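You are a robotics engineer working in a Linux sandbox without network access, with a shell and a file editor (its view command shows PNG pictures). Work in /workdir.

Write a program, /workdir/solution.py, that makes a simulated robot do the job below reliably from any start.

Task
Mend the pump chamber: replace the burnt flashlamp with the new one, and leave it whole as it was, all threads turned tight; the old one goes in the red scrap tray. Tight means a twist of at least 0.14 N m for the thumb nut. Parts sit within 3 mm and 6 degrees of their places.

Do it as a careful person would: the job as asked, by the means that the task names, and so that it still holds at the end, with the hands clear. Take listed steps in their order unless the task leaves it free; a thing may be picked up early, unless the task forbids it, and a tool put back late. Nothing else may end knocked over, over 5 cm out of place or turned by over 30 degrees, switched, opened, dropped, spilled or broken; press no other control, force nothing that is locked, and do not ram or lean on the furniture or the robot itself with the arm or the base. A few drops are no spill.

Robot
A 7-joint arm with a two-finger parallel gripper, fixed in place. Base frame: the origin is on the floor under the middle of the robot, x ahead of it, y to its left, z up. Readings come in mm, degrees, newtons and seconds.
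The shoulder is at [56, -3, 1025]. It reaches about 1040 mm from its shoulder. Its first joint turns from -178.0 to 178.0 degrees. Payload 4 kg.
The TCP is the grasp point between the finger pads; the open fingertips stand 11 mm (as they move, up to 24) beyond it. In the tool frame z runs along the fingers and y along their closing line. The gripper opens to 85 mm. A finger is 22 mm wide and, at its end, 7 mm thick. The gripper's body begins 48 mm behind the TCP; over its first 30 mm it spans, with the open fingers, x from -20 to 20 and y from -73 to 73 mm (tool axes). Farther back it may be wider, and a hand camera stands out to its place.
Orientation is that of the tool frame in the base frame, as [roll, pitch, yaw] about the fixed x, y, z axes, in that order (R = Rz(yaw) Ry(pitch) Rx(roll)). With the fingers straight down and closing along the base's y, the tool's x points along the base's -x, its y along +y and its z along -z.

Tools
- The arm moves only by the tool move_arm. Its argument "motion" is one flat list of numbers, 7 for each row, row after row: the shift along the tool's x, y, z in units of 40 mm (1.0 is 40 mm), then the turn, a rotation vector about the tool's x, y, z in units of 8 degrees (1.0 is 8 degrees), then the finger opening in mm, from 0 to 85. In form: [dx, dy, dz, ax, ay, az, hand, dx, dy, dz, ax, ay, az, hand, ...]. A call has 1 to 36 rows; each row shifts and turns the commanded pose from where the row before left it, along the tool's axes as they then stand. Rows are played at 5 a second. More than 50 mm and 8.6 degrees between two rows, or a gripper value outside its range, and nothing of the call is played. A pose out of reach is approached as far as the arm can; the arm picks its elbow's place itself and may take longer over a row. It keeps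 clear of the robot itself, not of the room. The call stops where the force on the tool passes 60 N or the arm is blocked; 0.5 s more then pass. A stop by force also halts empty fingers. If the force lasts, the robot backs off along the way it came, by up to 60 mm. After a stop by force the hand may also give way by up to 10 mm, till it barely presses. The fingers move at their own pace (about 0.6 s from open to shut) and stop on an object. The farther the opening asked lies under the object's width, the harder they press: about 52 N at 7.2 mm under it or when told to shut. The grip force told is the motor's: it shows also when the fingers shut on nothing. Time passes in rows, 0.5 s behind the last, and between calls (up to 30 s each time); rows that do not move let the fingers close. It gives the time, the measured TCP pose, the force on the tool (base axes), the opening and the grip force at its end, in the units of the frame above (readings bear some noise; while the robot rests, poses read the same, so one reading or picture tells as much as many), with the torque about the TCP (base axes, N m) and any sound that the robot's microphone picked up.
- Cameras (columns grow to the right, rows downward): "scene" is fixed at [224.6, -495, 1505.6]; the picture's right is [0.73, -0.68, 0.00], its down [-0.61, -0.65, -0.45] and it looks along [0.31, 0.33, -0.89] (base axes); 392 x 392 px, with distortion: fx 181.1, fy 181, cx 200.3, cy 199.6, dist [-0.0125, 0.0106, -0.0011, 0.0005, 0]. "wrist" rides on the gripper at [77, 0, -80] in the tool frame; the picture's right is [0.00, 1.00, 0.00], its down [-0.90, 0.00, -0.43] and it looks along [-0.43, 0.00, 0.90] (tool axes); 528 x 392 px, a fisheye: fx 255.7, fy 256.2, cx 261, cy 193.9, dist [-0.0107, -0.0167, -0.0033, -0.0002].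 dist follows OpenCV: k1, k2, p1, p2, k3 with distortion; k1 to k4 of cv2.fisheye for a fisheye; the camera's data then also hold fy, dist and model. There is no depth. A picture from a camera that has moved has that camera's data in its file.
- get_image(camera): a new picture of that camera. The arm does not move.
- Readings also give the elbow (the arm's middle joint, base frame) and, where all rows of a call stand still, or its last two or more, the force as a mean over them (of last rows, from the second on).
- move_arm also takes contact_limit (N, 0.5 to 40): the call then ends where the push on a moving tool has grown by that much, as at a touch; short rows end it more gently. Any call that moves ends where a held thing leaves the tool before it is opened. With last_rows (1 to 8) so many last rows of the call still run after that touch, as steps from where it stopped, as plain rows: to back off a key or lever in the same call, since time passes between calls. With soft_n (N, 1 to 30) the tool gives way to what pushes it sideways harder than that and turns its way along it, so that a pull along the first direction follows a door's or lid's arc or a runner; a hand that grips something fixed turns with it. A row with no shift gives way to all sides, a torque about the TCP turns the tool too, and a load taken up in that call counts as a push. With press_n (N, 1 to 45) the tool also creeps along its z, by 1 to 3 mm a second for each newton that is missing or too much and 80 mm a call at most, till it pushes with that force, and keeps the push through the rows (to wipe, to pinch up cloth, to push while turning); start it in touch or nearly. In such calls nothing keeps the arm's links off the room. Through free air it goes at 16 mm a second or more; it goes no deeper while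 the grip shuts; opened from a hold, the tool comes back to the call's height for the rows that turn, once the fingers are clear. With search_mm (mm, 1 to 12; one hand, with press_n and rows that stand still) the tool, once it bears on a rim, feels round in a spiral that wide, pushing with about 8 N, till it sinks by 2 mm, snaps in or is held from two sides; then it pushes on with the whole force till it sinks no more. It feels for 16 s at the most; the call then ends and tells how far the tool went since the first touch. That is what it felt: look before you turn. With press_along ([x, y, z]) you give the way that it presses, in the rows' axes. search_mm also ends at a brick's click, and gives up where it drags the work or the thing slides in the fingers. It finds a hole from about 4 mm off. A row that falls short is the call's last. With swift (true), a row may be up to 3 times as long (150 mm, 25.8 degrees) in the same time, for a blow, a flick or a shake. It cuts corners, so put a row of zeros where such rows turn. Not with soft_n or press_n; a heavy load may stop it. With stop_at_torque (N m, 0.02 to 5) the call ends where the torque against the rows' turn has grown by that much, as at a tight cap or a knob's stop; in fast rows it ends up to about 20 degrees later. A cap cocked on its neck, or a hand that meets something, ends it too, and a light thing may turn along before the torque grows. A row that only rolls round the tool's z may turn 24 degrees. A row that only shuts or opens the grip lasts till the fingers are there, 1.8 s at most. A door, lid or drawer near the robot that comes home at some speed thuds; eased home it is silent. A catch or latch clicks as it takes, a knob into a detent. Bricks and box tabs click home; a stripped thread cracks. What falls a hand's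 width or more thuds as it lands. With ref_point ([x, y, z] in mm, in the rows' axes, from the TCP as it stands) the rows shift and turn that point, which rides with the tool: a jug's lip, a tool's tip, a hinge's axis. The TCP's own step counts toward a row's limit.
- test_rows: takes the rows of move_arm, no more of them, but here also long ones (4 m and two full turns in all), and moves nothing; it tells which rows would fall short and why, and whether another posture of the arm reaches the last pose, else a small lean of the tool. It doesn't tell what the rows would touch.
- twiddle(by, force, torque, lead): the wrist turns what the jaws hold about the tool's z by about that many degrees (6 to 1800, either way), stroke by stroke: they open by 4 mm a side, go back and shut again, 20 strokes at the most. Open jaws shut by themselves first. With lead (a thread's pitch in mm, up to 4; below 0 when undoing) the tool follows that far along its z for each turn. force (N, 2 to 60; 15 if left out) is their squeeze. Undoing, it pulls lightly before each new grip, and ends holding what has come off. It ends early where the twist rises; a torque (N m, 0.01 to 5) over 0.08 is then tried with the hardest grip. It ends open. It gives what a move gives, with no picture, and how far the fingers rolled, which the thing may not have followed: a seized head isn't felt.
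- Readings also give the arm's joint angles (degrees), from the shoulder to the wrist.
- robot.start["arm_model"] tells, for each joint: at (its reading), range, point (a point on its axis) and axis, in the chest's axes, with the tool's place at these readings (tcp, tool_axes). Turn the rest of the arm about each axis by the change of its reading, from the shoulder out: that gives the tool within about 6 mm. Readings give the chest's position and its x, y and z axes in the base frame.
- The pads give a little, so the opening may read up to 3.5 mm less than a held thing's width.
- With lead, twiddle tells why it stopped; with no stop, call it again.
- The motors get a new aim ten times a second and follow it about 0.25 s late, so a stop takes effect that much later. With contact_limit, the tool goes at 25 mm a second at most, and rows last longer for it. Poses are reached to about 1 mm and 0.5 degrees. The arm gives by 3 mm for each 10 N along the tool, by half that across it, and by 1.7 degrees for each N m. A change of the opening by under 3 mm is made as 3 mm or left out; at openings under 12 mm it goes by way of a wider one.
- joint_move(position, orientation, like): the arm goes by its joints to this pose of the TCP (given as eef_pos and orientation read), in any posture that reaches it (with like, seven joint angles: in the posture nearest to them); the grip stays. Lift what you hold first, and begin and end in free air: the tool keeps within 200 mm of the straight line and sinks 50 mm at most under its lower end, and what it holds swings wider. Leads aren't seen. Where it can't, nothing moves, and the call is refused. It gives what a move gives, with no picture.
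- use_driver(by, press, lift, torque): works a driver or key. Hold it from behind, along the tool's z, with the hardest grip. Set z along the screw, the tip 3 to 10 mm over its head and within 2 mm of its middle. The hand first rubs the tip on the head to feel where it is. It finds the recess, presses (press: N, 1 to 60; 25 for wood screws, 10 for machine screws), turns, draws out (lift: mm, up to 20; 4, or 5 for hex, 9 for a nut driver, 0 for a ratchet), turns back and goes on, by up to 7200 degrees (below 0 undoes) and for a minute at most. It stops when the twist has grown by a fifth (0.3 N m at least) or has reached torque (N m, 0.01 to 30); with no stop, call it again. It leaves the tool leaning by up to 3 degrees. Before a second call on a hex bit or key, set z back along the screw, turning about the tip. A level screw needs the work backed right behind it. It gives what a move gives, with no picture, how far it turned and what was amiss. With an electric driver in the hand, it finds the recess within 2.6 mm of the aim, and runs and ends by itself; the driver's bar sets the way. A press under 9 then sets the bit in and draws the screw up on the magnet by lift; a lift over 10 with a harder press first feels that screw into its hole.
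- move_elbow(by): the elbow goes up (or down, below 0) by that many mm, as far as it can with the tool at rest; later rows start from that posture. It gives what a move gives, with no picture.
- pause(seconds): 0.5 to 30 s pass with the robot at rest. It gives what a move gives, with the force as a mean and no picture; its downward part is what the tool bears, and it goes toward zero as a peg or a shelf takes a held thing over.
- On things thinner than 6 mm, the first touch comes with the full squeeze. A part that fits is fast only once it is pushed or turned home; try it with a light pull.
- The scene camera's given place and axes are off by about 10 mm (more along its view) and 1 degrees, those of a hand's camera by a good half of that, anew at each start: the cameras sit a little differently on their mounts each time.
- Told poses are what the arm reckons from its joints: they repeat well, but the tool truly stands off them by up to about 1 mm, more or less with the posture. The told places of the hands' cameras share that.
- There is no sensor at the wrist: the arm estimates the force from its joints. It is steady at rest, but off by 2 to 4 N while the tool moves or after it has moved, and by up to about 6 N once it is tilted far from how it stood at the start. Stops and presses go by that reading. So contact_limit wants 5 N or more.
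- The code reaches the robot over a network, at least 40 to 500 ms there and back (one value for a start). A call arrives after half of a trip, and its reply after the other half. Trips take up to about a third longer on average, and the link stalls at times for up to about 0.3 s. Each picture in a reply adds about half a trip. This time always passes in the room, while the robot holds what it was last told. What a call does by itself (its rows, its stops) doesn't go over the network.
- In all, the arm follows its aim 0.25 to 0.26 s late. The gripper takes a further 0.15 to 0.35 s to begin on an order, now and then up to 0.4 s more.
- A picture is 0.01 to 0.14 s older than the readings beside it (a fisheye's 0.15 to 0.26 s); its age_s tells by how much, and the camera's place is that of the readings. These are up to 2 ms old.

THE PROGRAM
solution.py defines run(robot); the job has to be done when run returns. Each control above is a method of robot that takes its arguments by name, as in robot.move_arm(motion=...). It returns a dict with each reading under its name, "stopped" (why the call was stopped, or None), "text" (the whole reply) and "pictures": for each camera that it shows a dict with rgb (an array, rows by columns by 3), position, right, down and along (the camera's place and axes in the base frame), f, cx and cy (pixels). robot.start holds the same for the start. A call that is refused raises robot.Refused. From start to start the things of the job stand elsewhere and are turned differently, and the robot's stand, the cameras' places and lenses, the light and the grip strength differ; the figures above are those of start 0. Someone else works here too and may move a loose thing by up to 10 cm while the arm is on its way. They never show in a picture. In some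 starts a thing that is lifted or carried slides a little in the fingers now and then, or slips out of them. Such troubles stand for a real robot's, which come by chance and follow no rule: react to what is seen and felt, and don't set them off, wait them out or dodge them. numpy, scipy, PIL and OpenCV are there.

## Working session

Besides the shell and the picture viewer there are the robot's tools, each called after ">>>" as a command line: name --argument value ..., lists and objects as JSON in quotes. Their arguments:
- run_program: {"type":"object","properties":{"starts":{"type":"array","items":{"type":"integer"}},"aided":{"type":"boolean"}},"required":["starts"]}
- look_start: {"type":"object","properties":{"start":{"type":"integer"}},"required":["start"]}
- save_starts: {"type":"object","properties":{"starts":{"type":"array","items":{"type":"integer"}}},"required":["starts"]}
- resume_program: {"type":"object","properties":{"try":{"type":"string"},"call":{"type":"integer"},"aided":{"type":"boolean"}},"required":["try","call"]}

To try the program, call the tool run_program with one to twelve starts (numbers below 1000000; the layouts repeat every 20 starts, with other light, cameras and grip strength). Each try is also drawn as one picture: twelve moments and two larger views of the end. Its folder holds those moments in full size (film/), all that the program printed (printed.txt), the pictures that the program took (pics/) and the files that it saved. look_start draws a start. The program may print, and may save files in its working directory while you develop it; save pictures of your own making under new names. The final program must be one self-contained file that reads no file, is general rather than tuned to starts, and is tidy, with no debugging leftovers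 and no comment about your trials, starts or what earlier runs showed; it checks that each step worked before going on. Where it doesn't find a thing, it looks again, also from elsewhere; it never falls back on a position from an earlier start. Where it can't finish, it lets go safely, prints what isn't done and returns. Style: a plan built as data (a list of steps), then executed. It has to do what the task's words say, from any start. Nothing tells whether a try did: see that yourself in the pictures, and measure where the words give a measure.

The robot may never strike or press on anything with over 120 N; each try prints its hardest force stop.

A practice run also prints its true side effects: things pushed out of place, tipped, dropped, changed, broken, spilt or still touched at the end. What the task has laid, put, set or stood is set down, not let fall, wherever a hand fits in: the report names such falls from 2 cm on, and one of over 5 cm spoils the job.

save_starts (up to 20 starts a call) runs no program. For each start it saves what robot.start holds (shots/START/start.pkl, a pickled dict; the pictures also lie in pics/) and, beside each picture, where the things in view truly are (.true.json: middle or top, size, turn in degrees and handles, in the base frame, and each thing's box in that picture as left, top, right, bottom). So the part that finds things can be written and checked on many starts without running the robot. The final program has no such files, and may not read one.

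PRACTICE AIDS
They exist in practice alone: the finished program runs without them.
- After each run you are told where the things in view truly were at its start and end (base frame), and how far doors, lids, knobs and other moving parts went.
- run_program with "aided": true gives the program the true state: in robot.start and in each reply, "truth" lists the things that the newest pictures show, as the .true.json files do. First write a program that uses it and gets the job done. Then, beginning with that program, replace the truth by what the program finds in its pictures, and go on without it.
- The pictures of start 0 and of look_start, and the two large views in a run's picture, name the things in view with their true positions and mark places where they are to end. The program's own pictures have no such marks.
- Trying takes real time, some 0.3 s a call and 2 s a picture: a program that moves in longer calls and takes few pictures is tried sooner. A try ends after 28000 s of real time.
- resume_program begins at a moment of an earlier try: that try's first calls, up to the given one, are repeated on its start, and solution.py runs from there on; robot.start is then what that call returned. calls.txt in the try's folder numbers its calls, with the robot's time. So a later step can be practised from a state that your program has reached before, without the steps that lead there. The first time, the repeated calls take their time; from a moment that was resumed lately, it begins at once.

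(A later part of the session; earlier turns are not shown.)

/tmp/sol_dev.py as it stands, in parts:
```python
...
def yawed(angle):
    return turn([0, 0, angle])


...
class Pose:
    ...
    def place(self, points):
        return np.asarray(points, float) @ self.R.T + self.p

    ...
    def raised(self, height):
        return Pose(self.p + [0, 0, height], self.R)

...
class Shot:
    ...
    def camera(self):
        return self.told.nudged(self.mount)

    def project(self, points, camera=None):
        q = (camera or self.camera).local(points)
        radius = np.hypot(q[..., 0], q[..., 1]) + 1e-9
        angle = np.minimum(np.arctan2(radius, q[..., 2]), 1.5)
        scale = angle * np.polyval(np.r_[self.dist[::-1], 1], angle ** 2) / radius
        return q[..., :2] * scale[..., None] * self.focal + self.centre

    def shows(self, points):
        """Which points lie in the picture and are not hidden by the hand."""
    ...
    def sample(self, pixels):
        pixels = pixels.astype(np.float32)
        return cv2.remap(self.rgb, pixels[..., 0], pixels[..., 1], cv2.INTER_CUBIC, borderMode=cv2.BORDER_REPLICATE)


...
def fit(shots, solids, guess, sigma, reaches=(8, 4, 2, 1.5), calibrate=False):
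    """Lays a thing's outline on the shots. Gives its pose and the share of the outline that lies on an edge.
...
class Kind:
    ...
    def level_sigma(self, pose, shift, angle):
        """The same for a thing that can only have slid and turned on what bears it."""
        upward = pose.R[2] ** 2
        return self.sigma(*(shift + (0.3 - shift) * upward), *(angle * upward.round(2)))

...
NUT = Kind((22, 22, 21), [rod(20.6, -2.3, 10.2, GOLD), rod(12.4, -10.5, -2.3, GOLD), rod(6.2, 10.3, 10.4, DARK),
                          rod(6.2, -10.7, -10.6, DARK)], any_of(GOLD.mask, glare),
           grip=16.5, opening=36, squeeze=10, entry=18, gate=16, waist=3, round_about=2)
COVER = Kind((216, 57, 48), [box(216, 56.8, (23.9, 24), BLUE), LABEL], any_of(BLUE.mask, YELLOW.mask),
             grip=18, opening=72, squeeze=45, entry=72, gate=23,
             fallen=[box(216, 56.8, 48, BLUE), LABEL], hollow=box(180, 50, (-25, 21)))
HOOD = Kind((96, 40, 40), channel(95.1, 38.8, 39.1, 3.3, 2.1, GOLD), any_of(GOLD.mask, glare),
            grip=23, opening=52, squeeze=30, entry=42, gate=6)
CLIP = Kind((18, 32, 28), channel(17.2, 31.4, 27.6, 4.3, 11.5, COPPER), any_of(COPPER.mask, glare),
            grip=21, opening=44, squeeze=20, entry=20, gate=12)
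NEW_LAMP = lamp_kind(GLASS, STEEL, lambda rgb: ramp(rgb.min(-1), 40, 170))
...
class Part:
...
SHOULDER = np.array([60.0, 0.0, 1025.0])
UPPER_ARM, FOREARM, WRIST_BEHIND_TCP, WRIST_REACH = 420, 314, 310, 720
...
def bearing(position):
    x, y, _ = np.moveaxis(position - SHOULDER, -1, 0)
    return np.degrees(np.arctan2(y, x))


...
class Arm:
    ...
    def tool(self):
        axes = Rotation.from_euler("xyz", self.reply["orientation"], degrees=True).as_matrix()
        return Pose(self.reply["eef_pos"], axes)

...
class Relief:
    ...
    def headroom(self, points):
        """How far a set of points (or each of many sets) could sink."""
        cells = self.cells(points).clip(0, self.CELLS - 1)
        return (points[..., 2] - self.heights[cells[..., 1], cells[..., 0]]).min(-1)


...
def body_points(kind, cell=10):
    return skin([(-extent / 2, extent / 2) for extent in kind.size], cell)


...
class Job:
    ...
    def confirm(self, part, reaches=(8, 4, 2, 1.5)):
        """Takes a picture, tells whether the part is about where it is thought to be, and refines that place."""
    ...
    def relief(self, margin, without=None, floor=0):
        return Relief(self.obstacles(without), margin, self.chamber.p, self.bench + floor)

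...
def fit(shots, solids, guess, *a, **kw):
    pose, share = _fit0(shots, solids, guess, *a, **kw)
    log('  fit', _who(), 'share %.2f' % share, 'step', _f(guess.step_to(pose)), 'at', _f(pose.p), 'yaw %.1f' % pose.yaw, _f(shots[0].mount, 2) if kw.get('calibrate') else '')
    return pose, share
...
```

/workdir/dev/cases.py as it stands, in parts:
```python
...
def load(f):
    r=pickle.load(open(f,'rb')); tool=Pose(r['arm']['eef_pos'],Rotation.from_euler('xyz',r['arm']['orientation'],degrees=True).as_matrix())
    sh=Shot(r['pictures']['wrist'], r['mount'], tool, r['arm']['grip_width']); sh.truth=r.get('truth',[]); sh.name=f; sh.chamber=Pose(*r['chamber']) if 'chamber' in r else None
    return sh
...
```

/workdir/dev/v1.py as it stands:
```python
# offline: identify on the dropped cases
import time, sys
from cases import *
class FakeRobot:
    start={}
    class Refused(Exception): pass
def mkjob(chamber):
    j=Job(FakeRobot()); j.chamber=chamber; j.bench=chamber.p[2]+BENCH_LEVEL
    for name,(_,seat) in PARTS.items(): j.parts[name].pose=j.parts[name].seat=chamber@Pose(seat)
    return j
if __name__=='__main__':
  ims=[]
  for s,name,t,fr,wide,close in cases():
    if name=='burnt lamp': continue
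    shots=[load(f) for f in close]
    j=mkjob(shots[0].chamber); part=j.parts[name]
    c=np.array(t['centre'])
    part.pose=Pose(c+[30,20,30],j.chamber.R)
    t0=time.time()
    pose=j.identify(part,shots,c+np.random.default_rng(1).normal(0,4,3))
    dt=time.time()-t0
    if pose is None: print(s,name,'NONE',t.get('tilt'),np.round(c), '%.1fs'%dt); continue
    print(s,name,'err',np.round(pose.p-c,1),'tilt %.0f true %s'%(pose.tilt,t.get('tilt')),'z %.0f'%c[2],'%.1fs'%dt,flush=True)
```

>>> resume_program --try "017_start79" --call 200 --aided true

```text
start 79: the program ran to its end; ended at 969 s after 116 calls; force stops 0; side effects: none; picture: runs/018_start79/film.png
truly, at the start (base frame, mm): new flashlamp middle [423.0, -255.0, 926.0], turned -101.0 degrees; chamber cover middle [560.0, 40.0, 950.0], turned -90.0 degrees; thumb nut middle [560.0, 139.0, 984.0], turned -90.0 degrees; thumb nut middle [560.0, -59.0, 984.0], turned -90.0 degrees; red scrap tray top [568.0, -242.0, 904.0], turned -82.0 degrees; lamp rest middle [423.0, -255.0, 914.0], turned -101.0 degrees; scrap tray middle [568.0, -242.0, 911.0], turned -82.0 degrees; long steel post middle [670.0, -140.0, 952.0], turned -90.0 degrees; laser safety glasses middle [722.0, 20.0, 925.0], turned -80.0 degrees
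truly, at the end (base frame, mm): new flashlamp middle [423.0, -255.0, 926.0], turned -101.0 degrees; reflector hood middle [498.0, 20.0, 921.0], turned -89.0 degrees; chamber cover middle [416.0, 62.0, 925.0], turned -88.0 degrees; contact clip middle [498.0, 149.0, 915.0], turned -90.0 degrees; thumb nut middle [430.0, -122.0, 910.0], turned 91.0 degrees; contact clip middle [483.0, -430.0, 909.0], turned 29.0 degrees; thumb nut middle [487.0, -97.0, 912.0], turned -16.0 degrees; burnt flashlamp middle [560.0, 40.0, 950.0], turned -90.0 degrees; red scrap tray top [568.0, -242.0, 904.0], turned -82.0 degrees; long steel post middle [670.0, -140.0, 952.0], turned -90.0 degrees; scrap tray middle [568.0, -242.0, 911.0], turned -82.0 degrees; lamp rest middle [423.0, -255.0, 914.0], turned -101.0 degrees; laser safety glasses middle [722.0, 20.0, 925.0], turned -80.0 degrees; short steel post middle [740.0, -180.0, 940.0], turned -90.0 degrees; grey glass filter middle [750.0, -271.0, 931.0], turned -90.0 degrees; red glass filter middle [750.0, -306.0, 931.0], turned -90.0 degrees
truly, parts that move: laser power knob turns from 0 (shut) to 270 (open) degrees: 135 at the start, 135 to 135 on the way, 135 at the end; laser switch turns from 0 (shut) to 90 (open) degrees: 0 at the start, 0 to 0 on the way, 0 at the end; post holder thumbscrew turns from 0 (shut) to 360 (open) degrees: 0 at the start, 0 to 0 on the way, 0 at the end
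clip press 8 d (0, -25) touch True tip-top -0.8 tool moved [  0.  -25.4  -0.1] [-0.1, 2.4, 7.4] part moved [  0. -25.   0.] 29.0 29.0 90
clip press 14 d (25, 0) touch True tip-top -0.7 tool moved [21.9 -1.5 -0.3] [-5.7, 2.5, 13.4] part moved [25.  0.  0.] 29.0 29.0 90
clip press 8 d (25, 0) touch True tip-top -0.6 tool moved [24.7 -0.3  0. ] [-2.1, 0.6, 8.4] part moved [24.  0.  0.] -90.0 -90.0 0
clip press 8 d (0, 25) touch True tip-top -0.5 tool moved [ 1.9 21.8 -0.1] [0.8, -3.0, 9.4] part moved [ 1. 18.  0.] -90.0 -90.0 0
hood press 8 d (20, 0) touch True tip-top -0.5 tool moved [19.7  0.   0. ] [-2.7, 0.8, 8.3] part moved [18.  0.  0.] -90.0 -89.0 0
hood press 8 d (0, -25) touch True tip-top -0.5 tool moved [  1.4 -23.4  -0.4] [-0.4, 3.1, 7.4] part moved [  1. -21.   0.] -89.0 -89.0 2
cover press 8 d (0, 25) touch True tip-top -0.5 tool moved [ 1.4 22.5  0. ] [1.4, -4.0, 8.0] part moved [ 2. 21.  0.] -90.0 -90.0 0
cover press 14 d (12, 0) touch True tip-top -0.2 tool moved [11.9 -0.1 -0.4] [-5.3, 0.0, 14.1] part moved [11.  1.  0.] -90.0 -88.0 0
nut press 8 d (15, 20) touch True tip-top 0.0 tool moved [17.2 19.7  2.1] [2.9, 0.5, 8.4] part moved [ 3. 25.  2.] 91.0 -16.0 90
```

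```bash
cd /workdir && cp /tmp/sol_dev.py solution.py
cd dev; cat > v7.py <<'EOF'
from v1 import *
import pickle
s=pickle.load(open('/workdir/shots/0/start.pkl','rb')); print([ (j['range']) for j in s['arm_model']['joints']] if isinstance(s['arm_model'],dict) and 'joints' in s['arm_model'] else s['arm_model'])
def j6(tool):
    wrist = tool.p - WRIST_BEHIND_TCP * tool.R[:, 2] - SHOULDER
    span, heading = np.linalg.norm(wrist, axis=-1), bearing(wrist + SHOULDER)
    sag = np.arccos(np.clip((FOREARM ** 2 + span ** 2 - UPPER_ARM ** 2) / (2 * FOREARM * span), -1, 1))
    pitch, toward = np.arcsin(wrist[..., 2] / span) - sag, np.radians(heading)
    forearm = np.stack([np.cos(pitch) * np.cos(toward), np.cos(pitch) * np.sin(toward), np.sin(pitch)], -1)
    return np.degrees(np.arccos(forearm @ tool.R[:,2])),span
for f in sorted(glob.glob('/workdir/runs/017_start79/0[67]*.pkl'))[4:16]:
    r=pickle.load(open(f,'rb')); sh=load(f); print(f[-50:-4],r['arm']['joint angles'],np.round(j6(sh.tool)),np.round(j6(sh.tool.raised(40))))
EOF
python v7.py
```

```text
{'at': [-53.65, 3.26, 0.67, 83.13, -0.03, 93.52, -125.61], 'range': [[-175.0, 175.0], [-126.0, 126.0], [-175.0, 175.0], [2.0, 145.0], [-175.0, 175.0], [-117.0, 117.0], [-175.0, 175.0]], 'point': [[60.0, 0.0, -128.4], [55.7, -3.2, 0.0], [57.6, -16.6, 210.0], [69.9, -22.5, 420.1], [196.4, -187.7, 433.2], [258.2, -273.5, 439.9], [258.5, -273.6, 272.4]], 'axis': [[0.0, 0.0, 1.0], [0.8054, 0.5927, 0.0], [-0.0337, 0.0458, -0.9984], [0.8123, 0.5833, -0.0007], [-0.5822, 0.8106, -0.063], [0.8123, 0.5833, -0.0001], [-0.0008, 0.0013, 1.0]], 'slides': [False, False, False, False, False, False, False], 'tcp': [258.6, -273.8, 130.4], 'tool_axes': [[-1.0, -0.0012, -0.0008], [-0.0012, 1.0, -0.0013], [0.0008, -0.0013, -1.0]]}
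htclip_search-find_loose-views_round-look_from [-43.6, 41.2, -0.8, 48.0, 0.6, 90.7, 42.3] [ 91. 673.] [ 99. 693.]
htclip_search-find_loose-views_round-look_from [-53.6, 34.6, -20.7, 62.1, 11.4, 84.9, 124.9] [ 84. 630.] [ 92. 652.]
off-rightclip_fetch-reach_for-approach-confirm [-94.4, 53.8, -26.3, 71.9, -37.0, 79.3, 118.7] [ 90. 596.] [ 93. 604.]
off-rightclip_fetch-reach_for-approach-confirm [-92.3, 54.2, -26.9, 75.2, -38.0, 74.6, 119.7] [ 86. 584.] [ 88. 590.]
off-rightclip_fetch-reach_for-approach-confirm [-89.4, 55.6, -27.8, 78.1, -39.1, 68.8, 121.6] [ 81. 572.] [ 84. 577.]
htclip_search-find_loose-views_round-look_from [-18.4, 43.3, 67.1, 64.3, -39.2, 94.0, -105.7] [ 84. 630.] [ 92. 652.]
htclip_search-find_loose-views_round-look_from [-31.3, 44.7, 45.3, 49.0, -30.5, 95.3, -26.6] [ 91. 674.] [ 99. 694.]
htclip_search-find_loose-views_round-look_from [-32.6, 42.4, 27.7, 48.0, -18.3, 93.1, 52.2] [ 92. 675.] [100. 695.]
htclip_search-find_loose-views_round-look_from [-38.6, 32.8, 8.9, 63.3, -4.9, 84.0, 136.1] [ 84. 629.] [ 91. 651.]
off-rightclip_fetch-reach_for-approach-confirm [-19.3, 54.7, 29.5, 38.0, 4.2, 102.8, 69.5] [106. 698.] [113. 713.]
htclip_search-find_loose-views_round-look_from [-31.4, 34.8, 33.4, 63.6, -18.4, 86.3, -119.6] [ 84. 631.] [ 92. 652.]
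htclip_search-find_loose-views_round-look_from [-42.9, 41.7, 13.7, 47.5, -9.4, 91.9, -37.8] [ 92. 675.] [100. 695.]
```

```bash
cd /workdir/dev; cat > v8.py <<'EOF'
# how well are parked neighbours confirmed in approach pictures?
from v1 import *
import pickle
KIND={'thumb nut':NUT,'chamber cover':COVER,'reflector hood':HOOD,'contact clip':CLIP}
def view_share(j,shot,part):
    points=part.pose.place(body_points(part.kind)); top=points[points[:,2]>part.pose.p[2]]
    rays=top[:,None]+np.linspace(0.02,0.6,40)[:,None]*(shot.camera.p-top)[:,None]
    return np.mean(shot.shows(top)&(j.relief(0,part).headroom(rays)>0))
rows=[]
for d in sorted(glob.glob('/workdir/runs/017_*'))[int(sys.argv[1])::2]:
    for f in sorted(glob.glob(d+'/*approach-confirm.pkl')):
        sh=load(f); j=mkjob(sh.chamber); parts=[]
        for t in sh.truth:
            if t['name'] in KIND and 'centre' in t and not t.get('tilt') and t['centre'][2]<930:
                k=KIND[t['name']]; parts.append(Part(t['name'],k,pose=Pose(t['centre'],yawed(t['yaw']))))
        j.parts={i:p for i,p in enumerate(parts)}; j.parts['new lamp']=Part('x',NEW_LAMP,pose=Pose([0,0,0]))
        for p in parts:
            v=view_share(j,sh,p); dist=np.linalg.norm((p.pose.p-sh.tool.p)[:2])
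            if v<0.25: continue
            pose,share=fit([sh],p.kind.solids,p.pose,p.kind.level_sigma(p.pose,4,3))
            a=np.random.uniform(0,6.3); wrong=Pose(p.pose.p+np.random.uniform(15,60)*np.array([np.cos(a),np.sin(a),0]),p.pose.R); true=p.pose; p.pose=wrong
            v2=view_share(j,sh,p); pose2,share2=fit([sh],p.kind.solids,p.pose,p.kind.level_sigma(p.pose,4,3)); p.pose=true
            rows.append((p.name,v,dist,share,np.linalg.norm(pose.p-true.p),v2,share2,np.linalg.norm(pose2.p-wrong.p),f))
pickle.dump(rows,open('/tmp/v8_%s.pkl'%sys.argv[1],'wb'))
EOF
(python v8.py 0 & python v8.py 1; wait); python - <<'EOF'
import pickle,numpy as np
R=pickle.load(open('/tmp/v8_0.pkl','rb'))+pickle.load(open('/tmp/v8_1.pkl','rb'))
for name in sorted({r[0] for r in R}):
  for lo,hi in ((.25,.5),(.5,.75),(.75,1.01)):
    for d0,d1 in ((0,130),(130,220),(220,600)):
      A=np.array([r[1:8] for r in R if r[0]==name and lo<=r[1]<hi and d0<=r[2]<d1]); B=np.array([r[1:8] for r in R if r[0]==name and lo<=r[5]<hi and d0<=r[2]<d1])
      if len(A) and len(B): print(name,lo,d0,'n',len(A),'true share',np.percentile(A[:,2],[0,2,10,50]).round(2),'err',np.percentile(A[:,3],[50,98,100]).round(1),'| moved n',len(B),np.percentile(B[:,5],[50,90,98,100]).round(2))
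EOF
```

```text
chamber cover 0.25 0 n 41 true share [0.04 0.04 0.08 0.34] err [0.9 3.1 3.7] | moved n 42 [0.   0.   0.02 0.03]
chamber cover 0.25 130 n 49 true share [0.   0.02 0.16 0.33] err [1.4 3.7 4.8] | moved n 52 [0.   0.12 0.23 0.26]
chamber cover 0.25 220 n 3 true share [0.   0.01 0.03 0.16] err [0.6 0.9 1. ] | moved n 1 [0.18 0.18 0.18 0.18]
chamber cover 0.5 0 n 62 true share [0.02 0.06 0.5  0.72] err [0.8 1.5 1.5] | moved n 52 [0.   0.01 0.08 0.2 ]
chamber cover 0.5 130 n 63 true share [0.13 0.18 0.3  0.49] err [1.1 2.6 3.6] | moved n 63 [0.   0.05 0.15 0.35]
chamber cover 0.5 220 n 1 true share [0.18 0.18 0.18 0.18] err [0.7 0.7 0.7] | moved n 1 [0. 0. 0. 0.]
chamber cover 0.75 0 n 26 true share [0.13 0.33 0.58 1.  ] err [1.  1.6 1.7] | moved n 30 [0.   0.08 0.14 0.18]
chamber cover 0.75 130 n 37 true share [0.18 0.21 0.26 0.51] err [1.  1.5 1.8] | moved n 33 [0.01 0.19 0.47 0.51]
contact clip 0.25 0 n 5 true share [0.   0.   0.   0.96] err [1.8 3.6 3.7] | moved n 17 [0.   0.02 0.28 0.4 ]
contact clip 0.25 130 n 6 true share [0.02 0.09 0.33 0.81] err [0.6 1.1 1.1] | moved n 5 [0. 0. 0. 0.]
contact clip 0.25 220 n 1 true share [0.16 0.16 0.16 0.16] err [0.3 0.3 0.3] | moved n 1 [0. 0. 0. 0.]
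contact clip 0.5 0 n 16 true share [0.24 0.25 0.28 0.33] err [5.8 6.1 6.1] | moved n 32 [0.   0.01 0.08 0.19]
contact clip 0.5 130 n 10 true share [0.01 0.01 0.02 0.68] err [1.2 2.  2.1] | moved n 5 [0.   0.   0.01 0.01]
contact clip 0.75 0 n 130 true share [0.31 0.6  0.85 0.97] err [0.7 2.  5.9] | moved n 79 [0.   0.01 0.09 0.25]
contact clip 0.75 130 n 10 true share [0.5  0.5  0.5  0.78] err [1.3 2.  2.1] | moved n 9 [0.   0.09 0.09 0.09]
reflector hood 0.25 0 n 18 true share [0.63 0.65 0.71 0.89] err [0.9 2.  2. ] | moved n 38 [0.   0.09 0.2  0.22]
reflector hood 0.25 130 n 3 true share [0.39 0.39 0.4  0.43] err [1.5 1.7 1.7] | moved n 1 [0.06 0.06 0.06 0.06]
reflector hood 0.5 0 n 50 true share [0.36 0.39 0.72 0.94] err [0.9 1.8 2.1] | moved n 37 [0.   0.06 0.39 0.92]
reflector hood 0.5 130 n 1 true share [0.4 0.4 0.4 0.4] err [1.9 1.9 1.9] | moved n 1 [0. 0. 0. 0.]
reflector hood 0.75 0 n 129 true share [0.3  0.42 0.56 0.88] err [0.8 1.5 2.3] | moved n 96 [0.   0.03 0.14 0.89]
reflector hood 0.75 220 n 2 true share [0.78 0.78 0.79 0.84] err [1.6 1.9 1.9] | moved n 2 [0.04 0.07 0.08 0.08]
thumb nut 0.25 0 n 7 true share [0.51 0.53 0.61 0.95] err [1.4 2.1 2.1] | moved n 21 [0.   0.22 0.7  1.  ]
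thumb nut 0.25 130 n 34 true share [0.16 0.35 0.56 0.89] err [0.8 1.9 2. ] | moved n 7 [0.   0.05 0.08 0.09]
thumb nut 0.25 220 n 2 true share [0.52 0.52 0.53 0.57] err [3.  3.2 3.2] | moved n 1 [0.4 0.4 0.4 0.4]
thumb nut 0.5 0 n 21 true share [0.52 0.56 0.64 0.85] err [1.6 2.5 2.7] | moved n 36 [0.08 0.33 0.88 1.  ]
thumb nut 0.5 130 n 16 true share [0.69 0.69 0.71 0.9 ] err [1.1 2.3 2.3] | moved n 7 [0.13 0.25 0.26 0.27]
thumb nut 0.5 220 n 3 true share [0.66 0.67 0.68 0.76] err [0.4 1.2 1.2] | moved n 3 [0.17 0.66 0.76 0.78]
thumb nut 0.75 0 n 229 true share [0.63 0.73 0.79 0.94] err [0.9 2.3 2.8] | moved n 173 [0.08 0.24 0.34 0.4 ]
thumb nut 0.75 130 n 27 true share [0.74 0.75 0.78 0.93] err [1.  1.9 2. ] | moved n 30 [0.19 0.33 0.58 0.9 ]
thumb nut 0.75 220 n 30 true share [0.7  0.74 0.78 0.86] err [2.4 3.9 3.9] | moved n 30 [0.14 0.82 0.88 0.92]
```

```bash
cd /workdir/dev; python - <<'EOF'
s=open('v8.py').read()
s=s.replace('''rows=[]''','''def presence(j,shot,part):
    points=part.pose.place(0.8*body_points(part.kind,5)); top=points[points[:,2]>part.pose.p[2]]
    rays=top[:,None]+np.linspace(0.02,0.6,40)[:,None]*(shot.camera.p-top)[:,None]
    seen=shot.shows(top)&(j.relief(0,part).headroom(rays)>0)
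    col=part.kind.colour(shot.sample(shot.project(top)[None]))[0]
    return np.mean(seen&(col<0.3)), np.mean(seen&(col>=0.3))
rows=[]''')
s=s.replace("p.pose=true\n","pr2=presence(j,sh,p); p.pose=true; pr=presence(j,sh,p)\n").replace(",f))",",f,pr,pr2))").replace("if v<0.25: continue","if v<0.1: continue").replace("017_*","01[67]_*")
open('v8.py','w').write(s)
EOF
(python v8.py 0 & python v8.py 1; wait); cat > /tmp/an.py <<'EOF'
import pickle,numpy as np
R=pickle.load(open('/tmp/v8_0.pkl','rb'))+pickle.load(open('/tmp/v8_1.pkl','rb'))
for name in sorted({r[0] for r in R}):
    for d0,d1 in ((0,150),(150,600)):
      S=[r for r in R if r[0]==name and d0<=r[2]<d1]
      if not S: continue
      A=np.array([(*r[9],r[3]) for r in S]); B=np.array([(*r[10],r[6]) for r in S])
      print(name,d0,len(S),'true missing',np.percentile(A[:,0],[50,90,99,100]).round(2),'| rule (miss>.2&share<.3): false',np.mean((A[:,0]>.2)&(A[:,2]<.3)).round(3),'hit',np.mean((B[:,0]>.2)&(B[:,2]<.3)).round(2),'| (.12)',np.mean((A[:,0]>.12)&(A[:,2]<.3)).round(3),np.mean((B[:,0]>.12)&(B[:,2]<.3)).round(2))
for r in R:
    if r[9][0]>.2 and r[3]<.3: print(r[0],np.round(r[1:4],2),np.round(r[9],2),r[8][14:70])
EOF
python /tmp/an.py | head -50
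```

```text
chamber cover 0 404 true missing [0.02 0.13 0.23 0.27] | rule (miss>.2&share<.3): false 0.017 hit 0.42 | (.12) 0.042 0.61
chamber cover 150 297 true missing [0.03 0.07 0.14 0.16] | rule (miss>.2&share<.3): false 0.0 hit 0.23 | (.12) 0.02 0.41
contact clip 0 445 true missing [0.   0.05 0.21 0.24] | rule (miss>.2&share<.3): false 0.004 hit 0.81 | (.12) 0.016 0.85
contact clip 150 41 true missing [0.01 0.13 0.53 0.7 ] | rule (miss>.2&share<.3): false 0.0 hit 0.59 | (.12) 0.0 0.59
reflector hood 0 529 true missing [0.   0.25 0.72 0.78] | rule (miss>.2&share<.3): false 0.002 hit 0.72 | (.12) 0.002 0.84
reflector hood 150 15 true missing [0.02 0.11 0.12 0.12] | rule (miss>.2&share<.3): false 0.0 hit 0.33 | (.12) 0.067 0.53
thumb nut 0 596 true missing [0.08 0.14 0.2  0.37] | rule (miss>.2&share<.3): false 0.0 hit 0.78 | (.12) 0.002 0.8
thumb nut 150 297 true missing [0.04 0.12 0.25 0.26] | rule (miss>.2&share<.3): false 0.01 hit 0.5 | (.12) 0.01 0.51
chamber cover [  0.71 106.72   0.  ] [0.27 0.51] 016_start77/120_take_off-rightclip_take_off-fetch-approa
chamber cover [  0.58 103.13   0.18] [0.22 0.49] 016_start77/160_take_off-rightclip_take_off-fetch-approa
chamber cover [  0.32 128.13   0.  ] [0.22 0.25] 016_start77/179_take_off-rightclip_take_off-fetch-approa
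chamber cover [  0.32 130.32   0.  ] [0.2  0.26] 016_start77/198_take_off-rightclip_take_off-fetch-approa
chamber cover [  0.59 104.53   0.29] [0.21 0.47] 016_start77/213_take_off-rightclip_take_off-fetch-approa
chamber cover [  0.6  104.67   0.  ] [0.23 0.46] 016_start77/220_take_off-rightclip_take_off-fetch-approa
chamber cover [  0.58 104.16   0.25] [0.21 0.47] 016_start77/310_take_off-rightclip_take_off-fetch-approa
thumb nut [  0.57 241.63   0.29] [0.26 0.08] 016_start79/116_put_on-rightclip_put_on-fetch-approach-c
thumb nut [  0.57 241.2    0.29] [0.26 0.08] 016_start79/144_put_on-rightclip_put_on-fetch-approach-c
reflector hood [ 0.78 77.78  0.09] [0.45 0.5 ] 016_start79/160_put_on-rightclip_put_on-fetch-approach-c
thumb nut [  0.57 241.45   0.29] [0.26 0.08] 016_start79/165_put_on-rightclip_put_on-fetch-approach-c
contact clip [ 0.37 89.86  0.  ] [0.2  0.31] 017_start127/068_put_on-newlamp_fetch-reach_for-approach
contact clip [ 0.59 81.07  0.29] [0.21 0.32] 017_start127/106_put_on-newlamp_fetch-reach_for-approach
```

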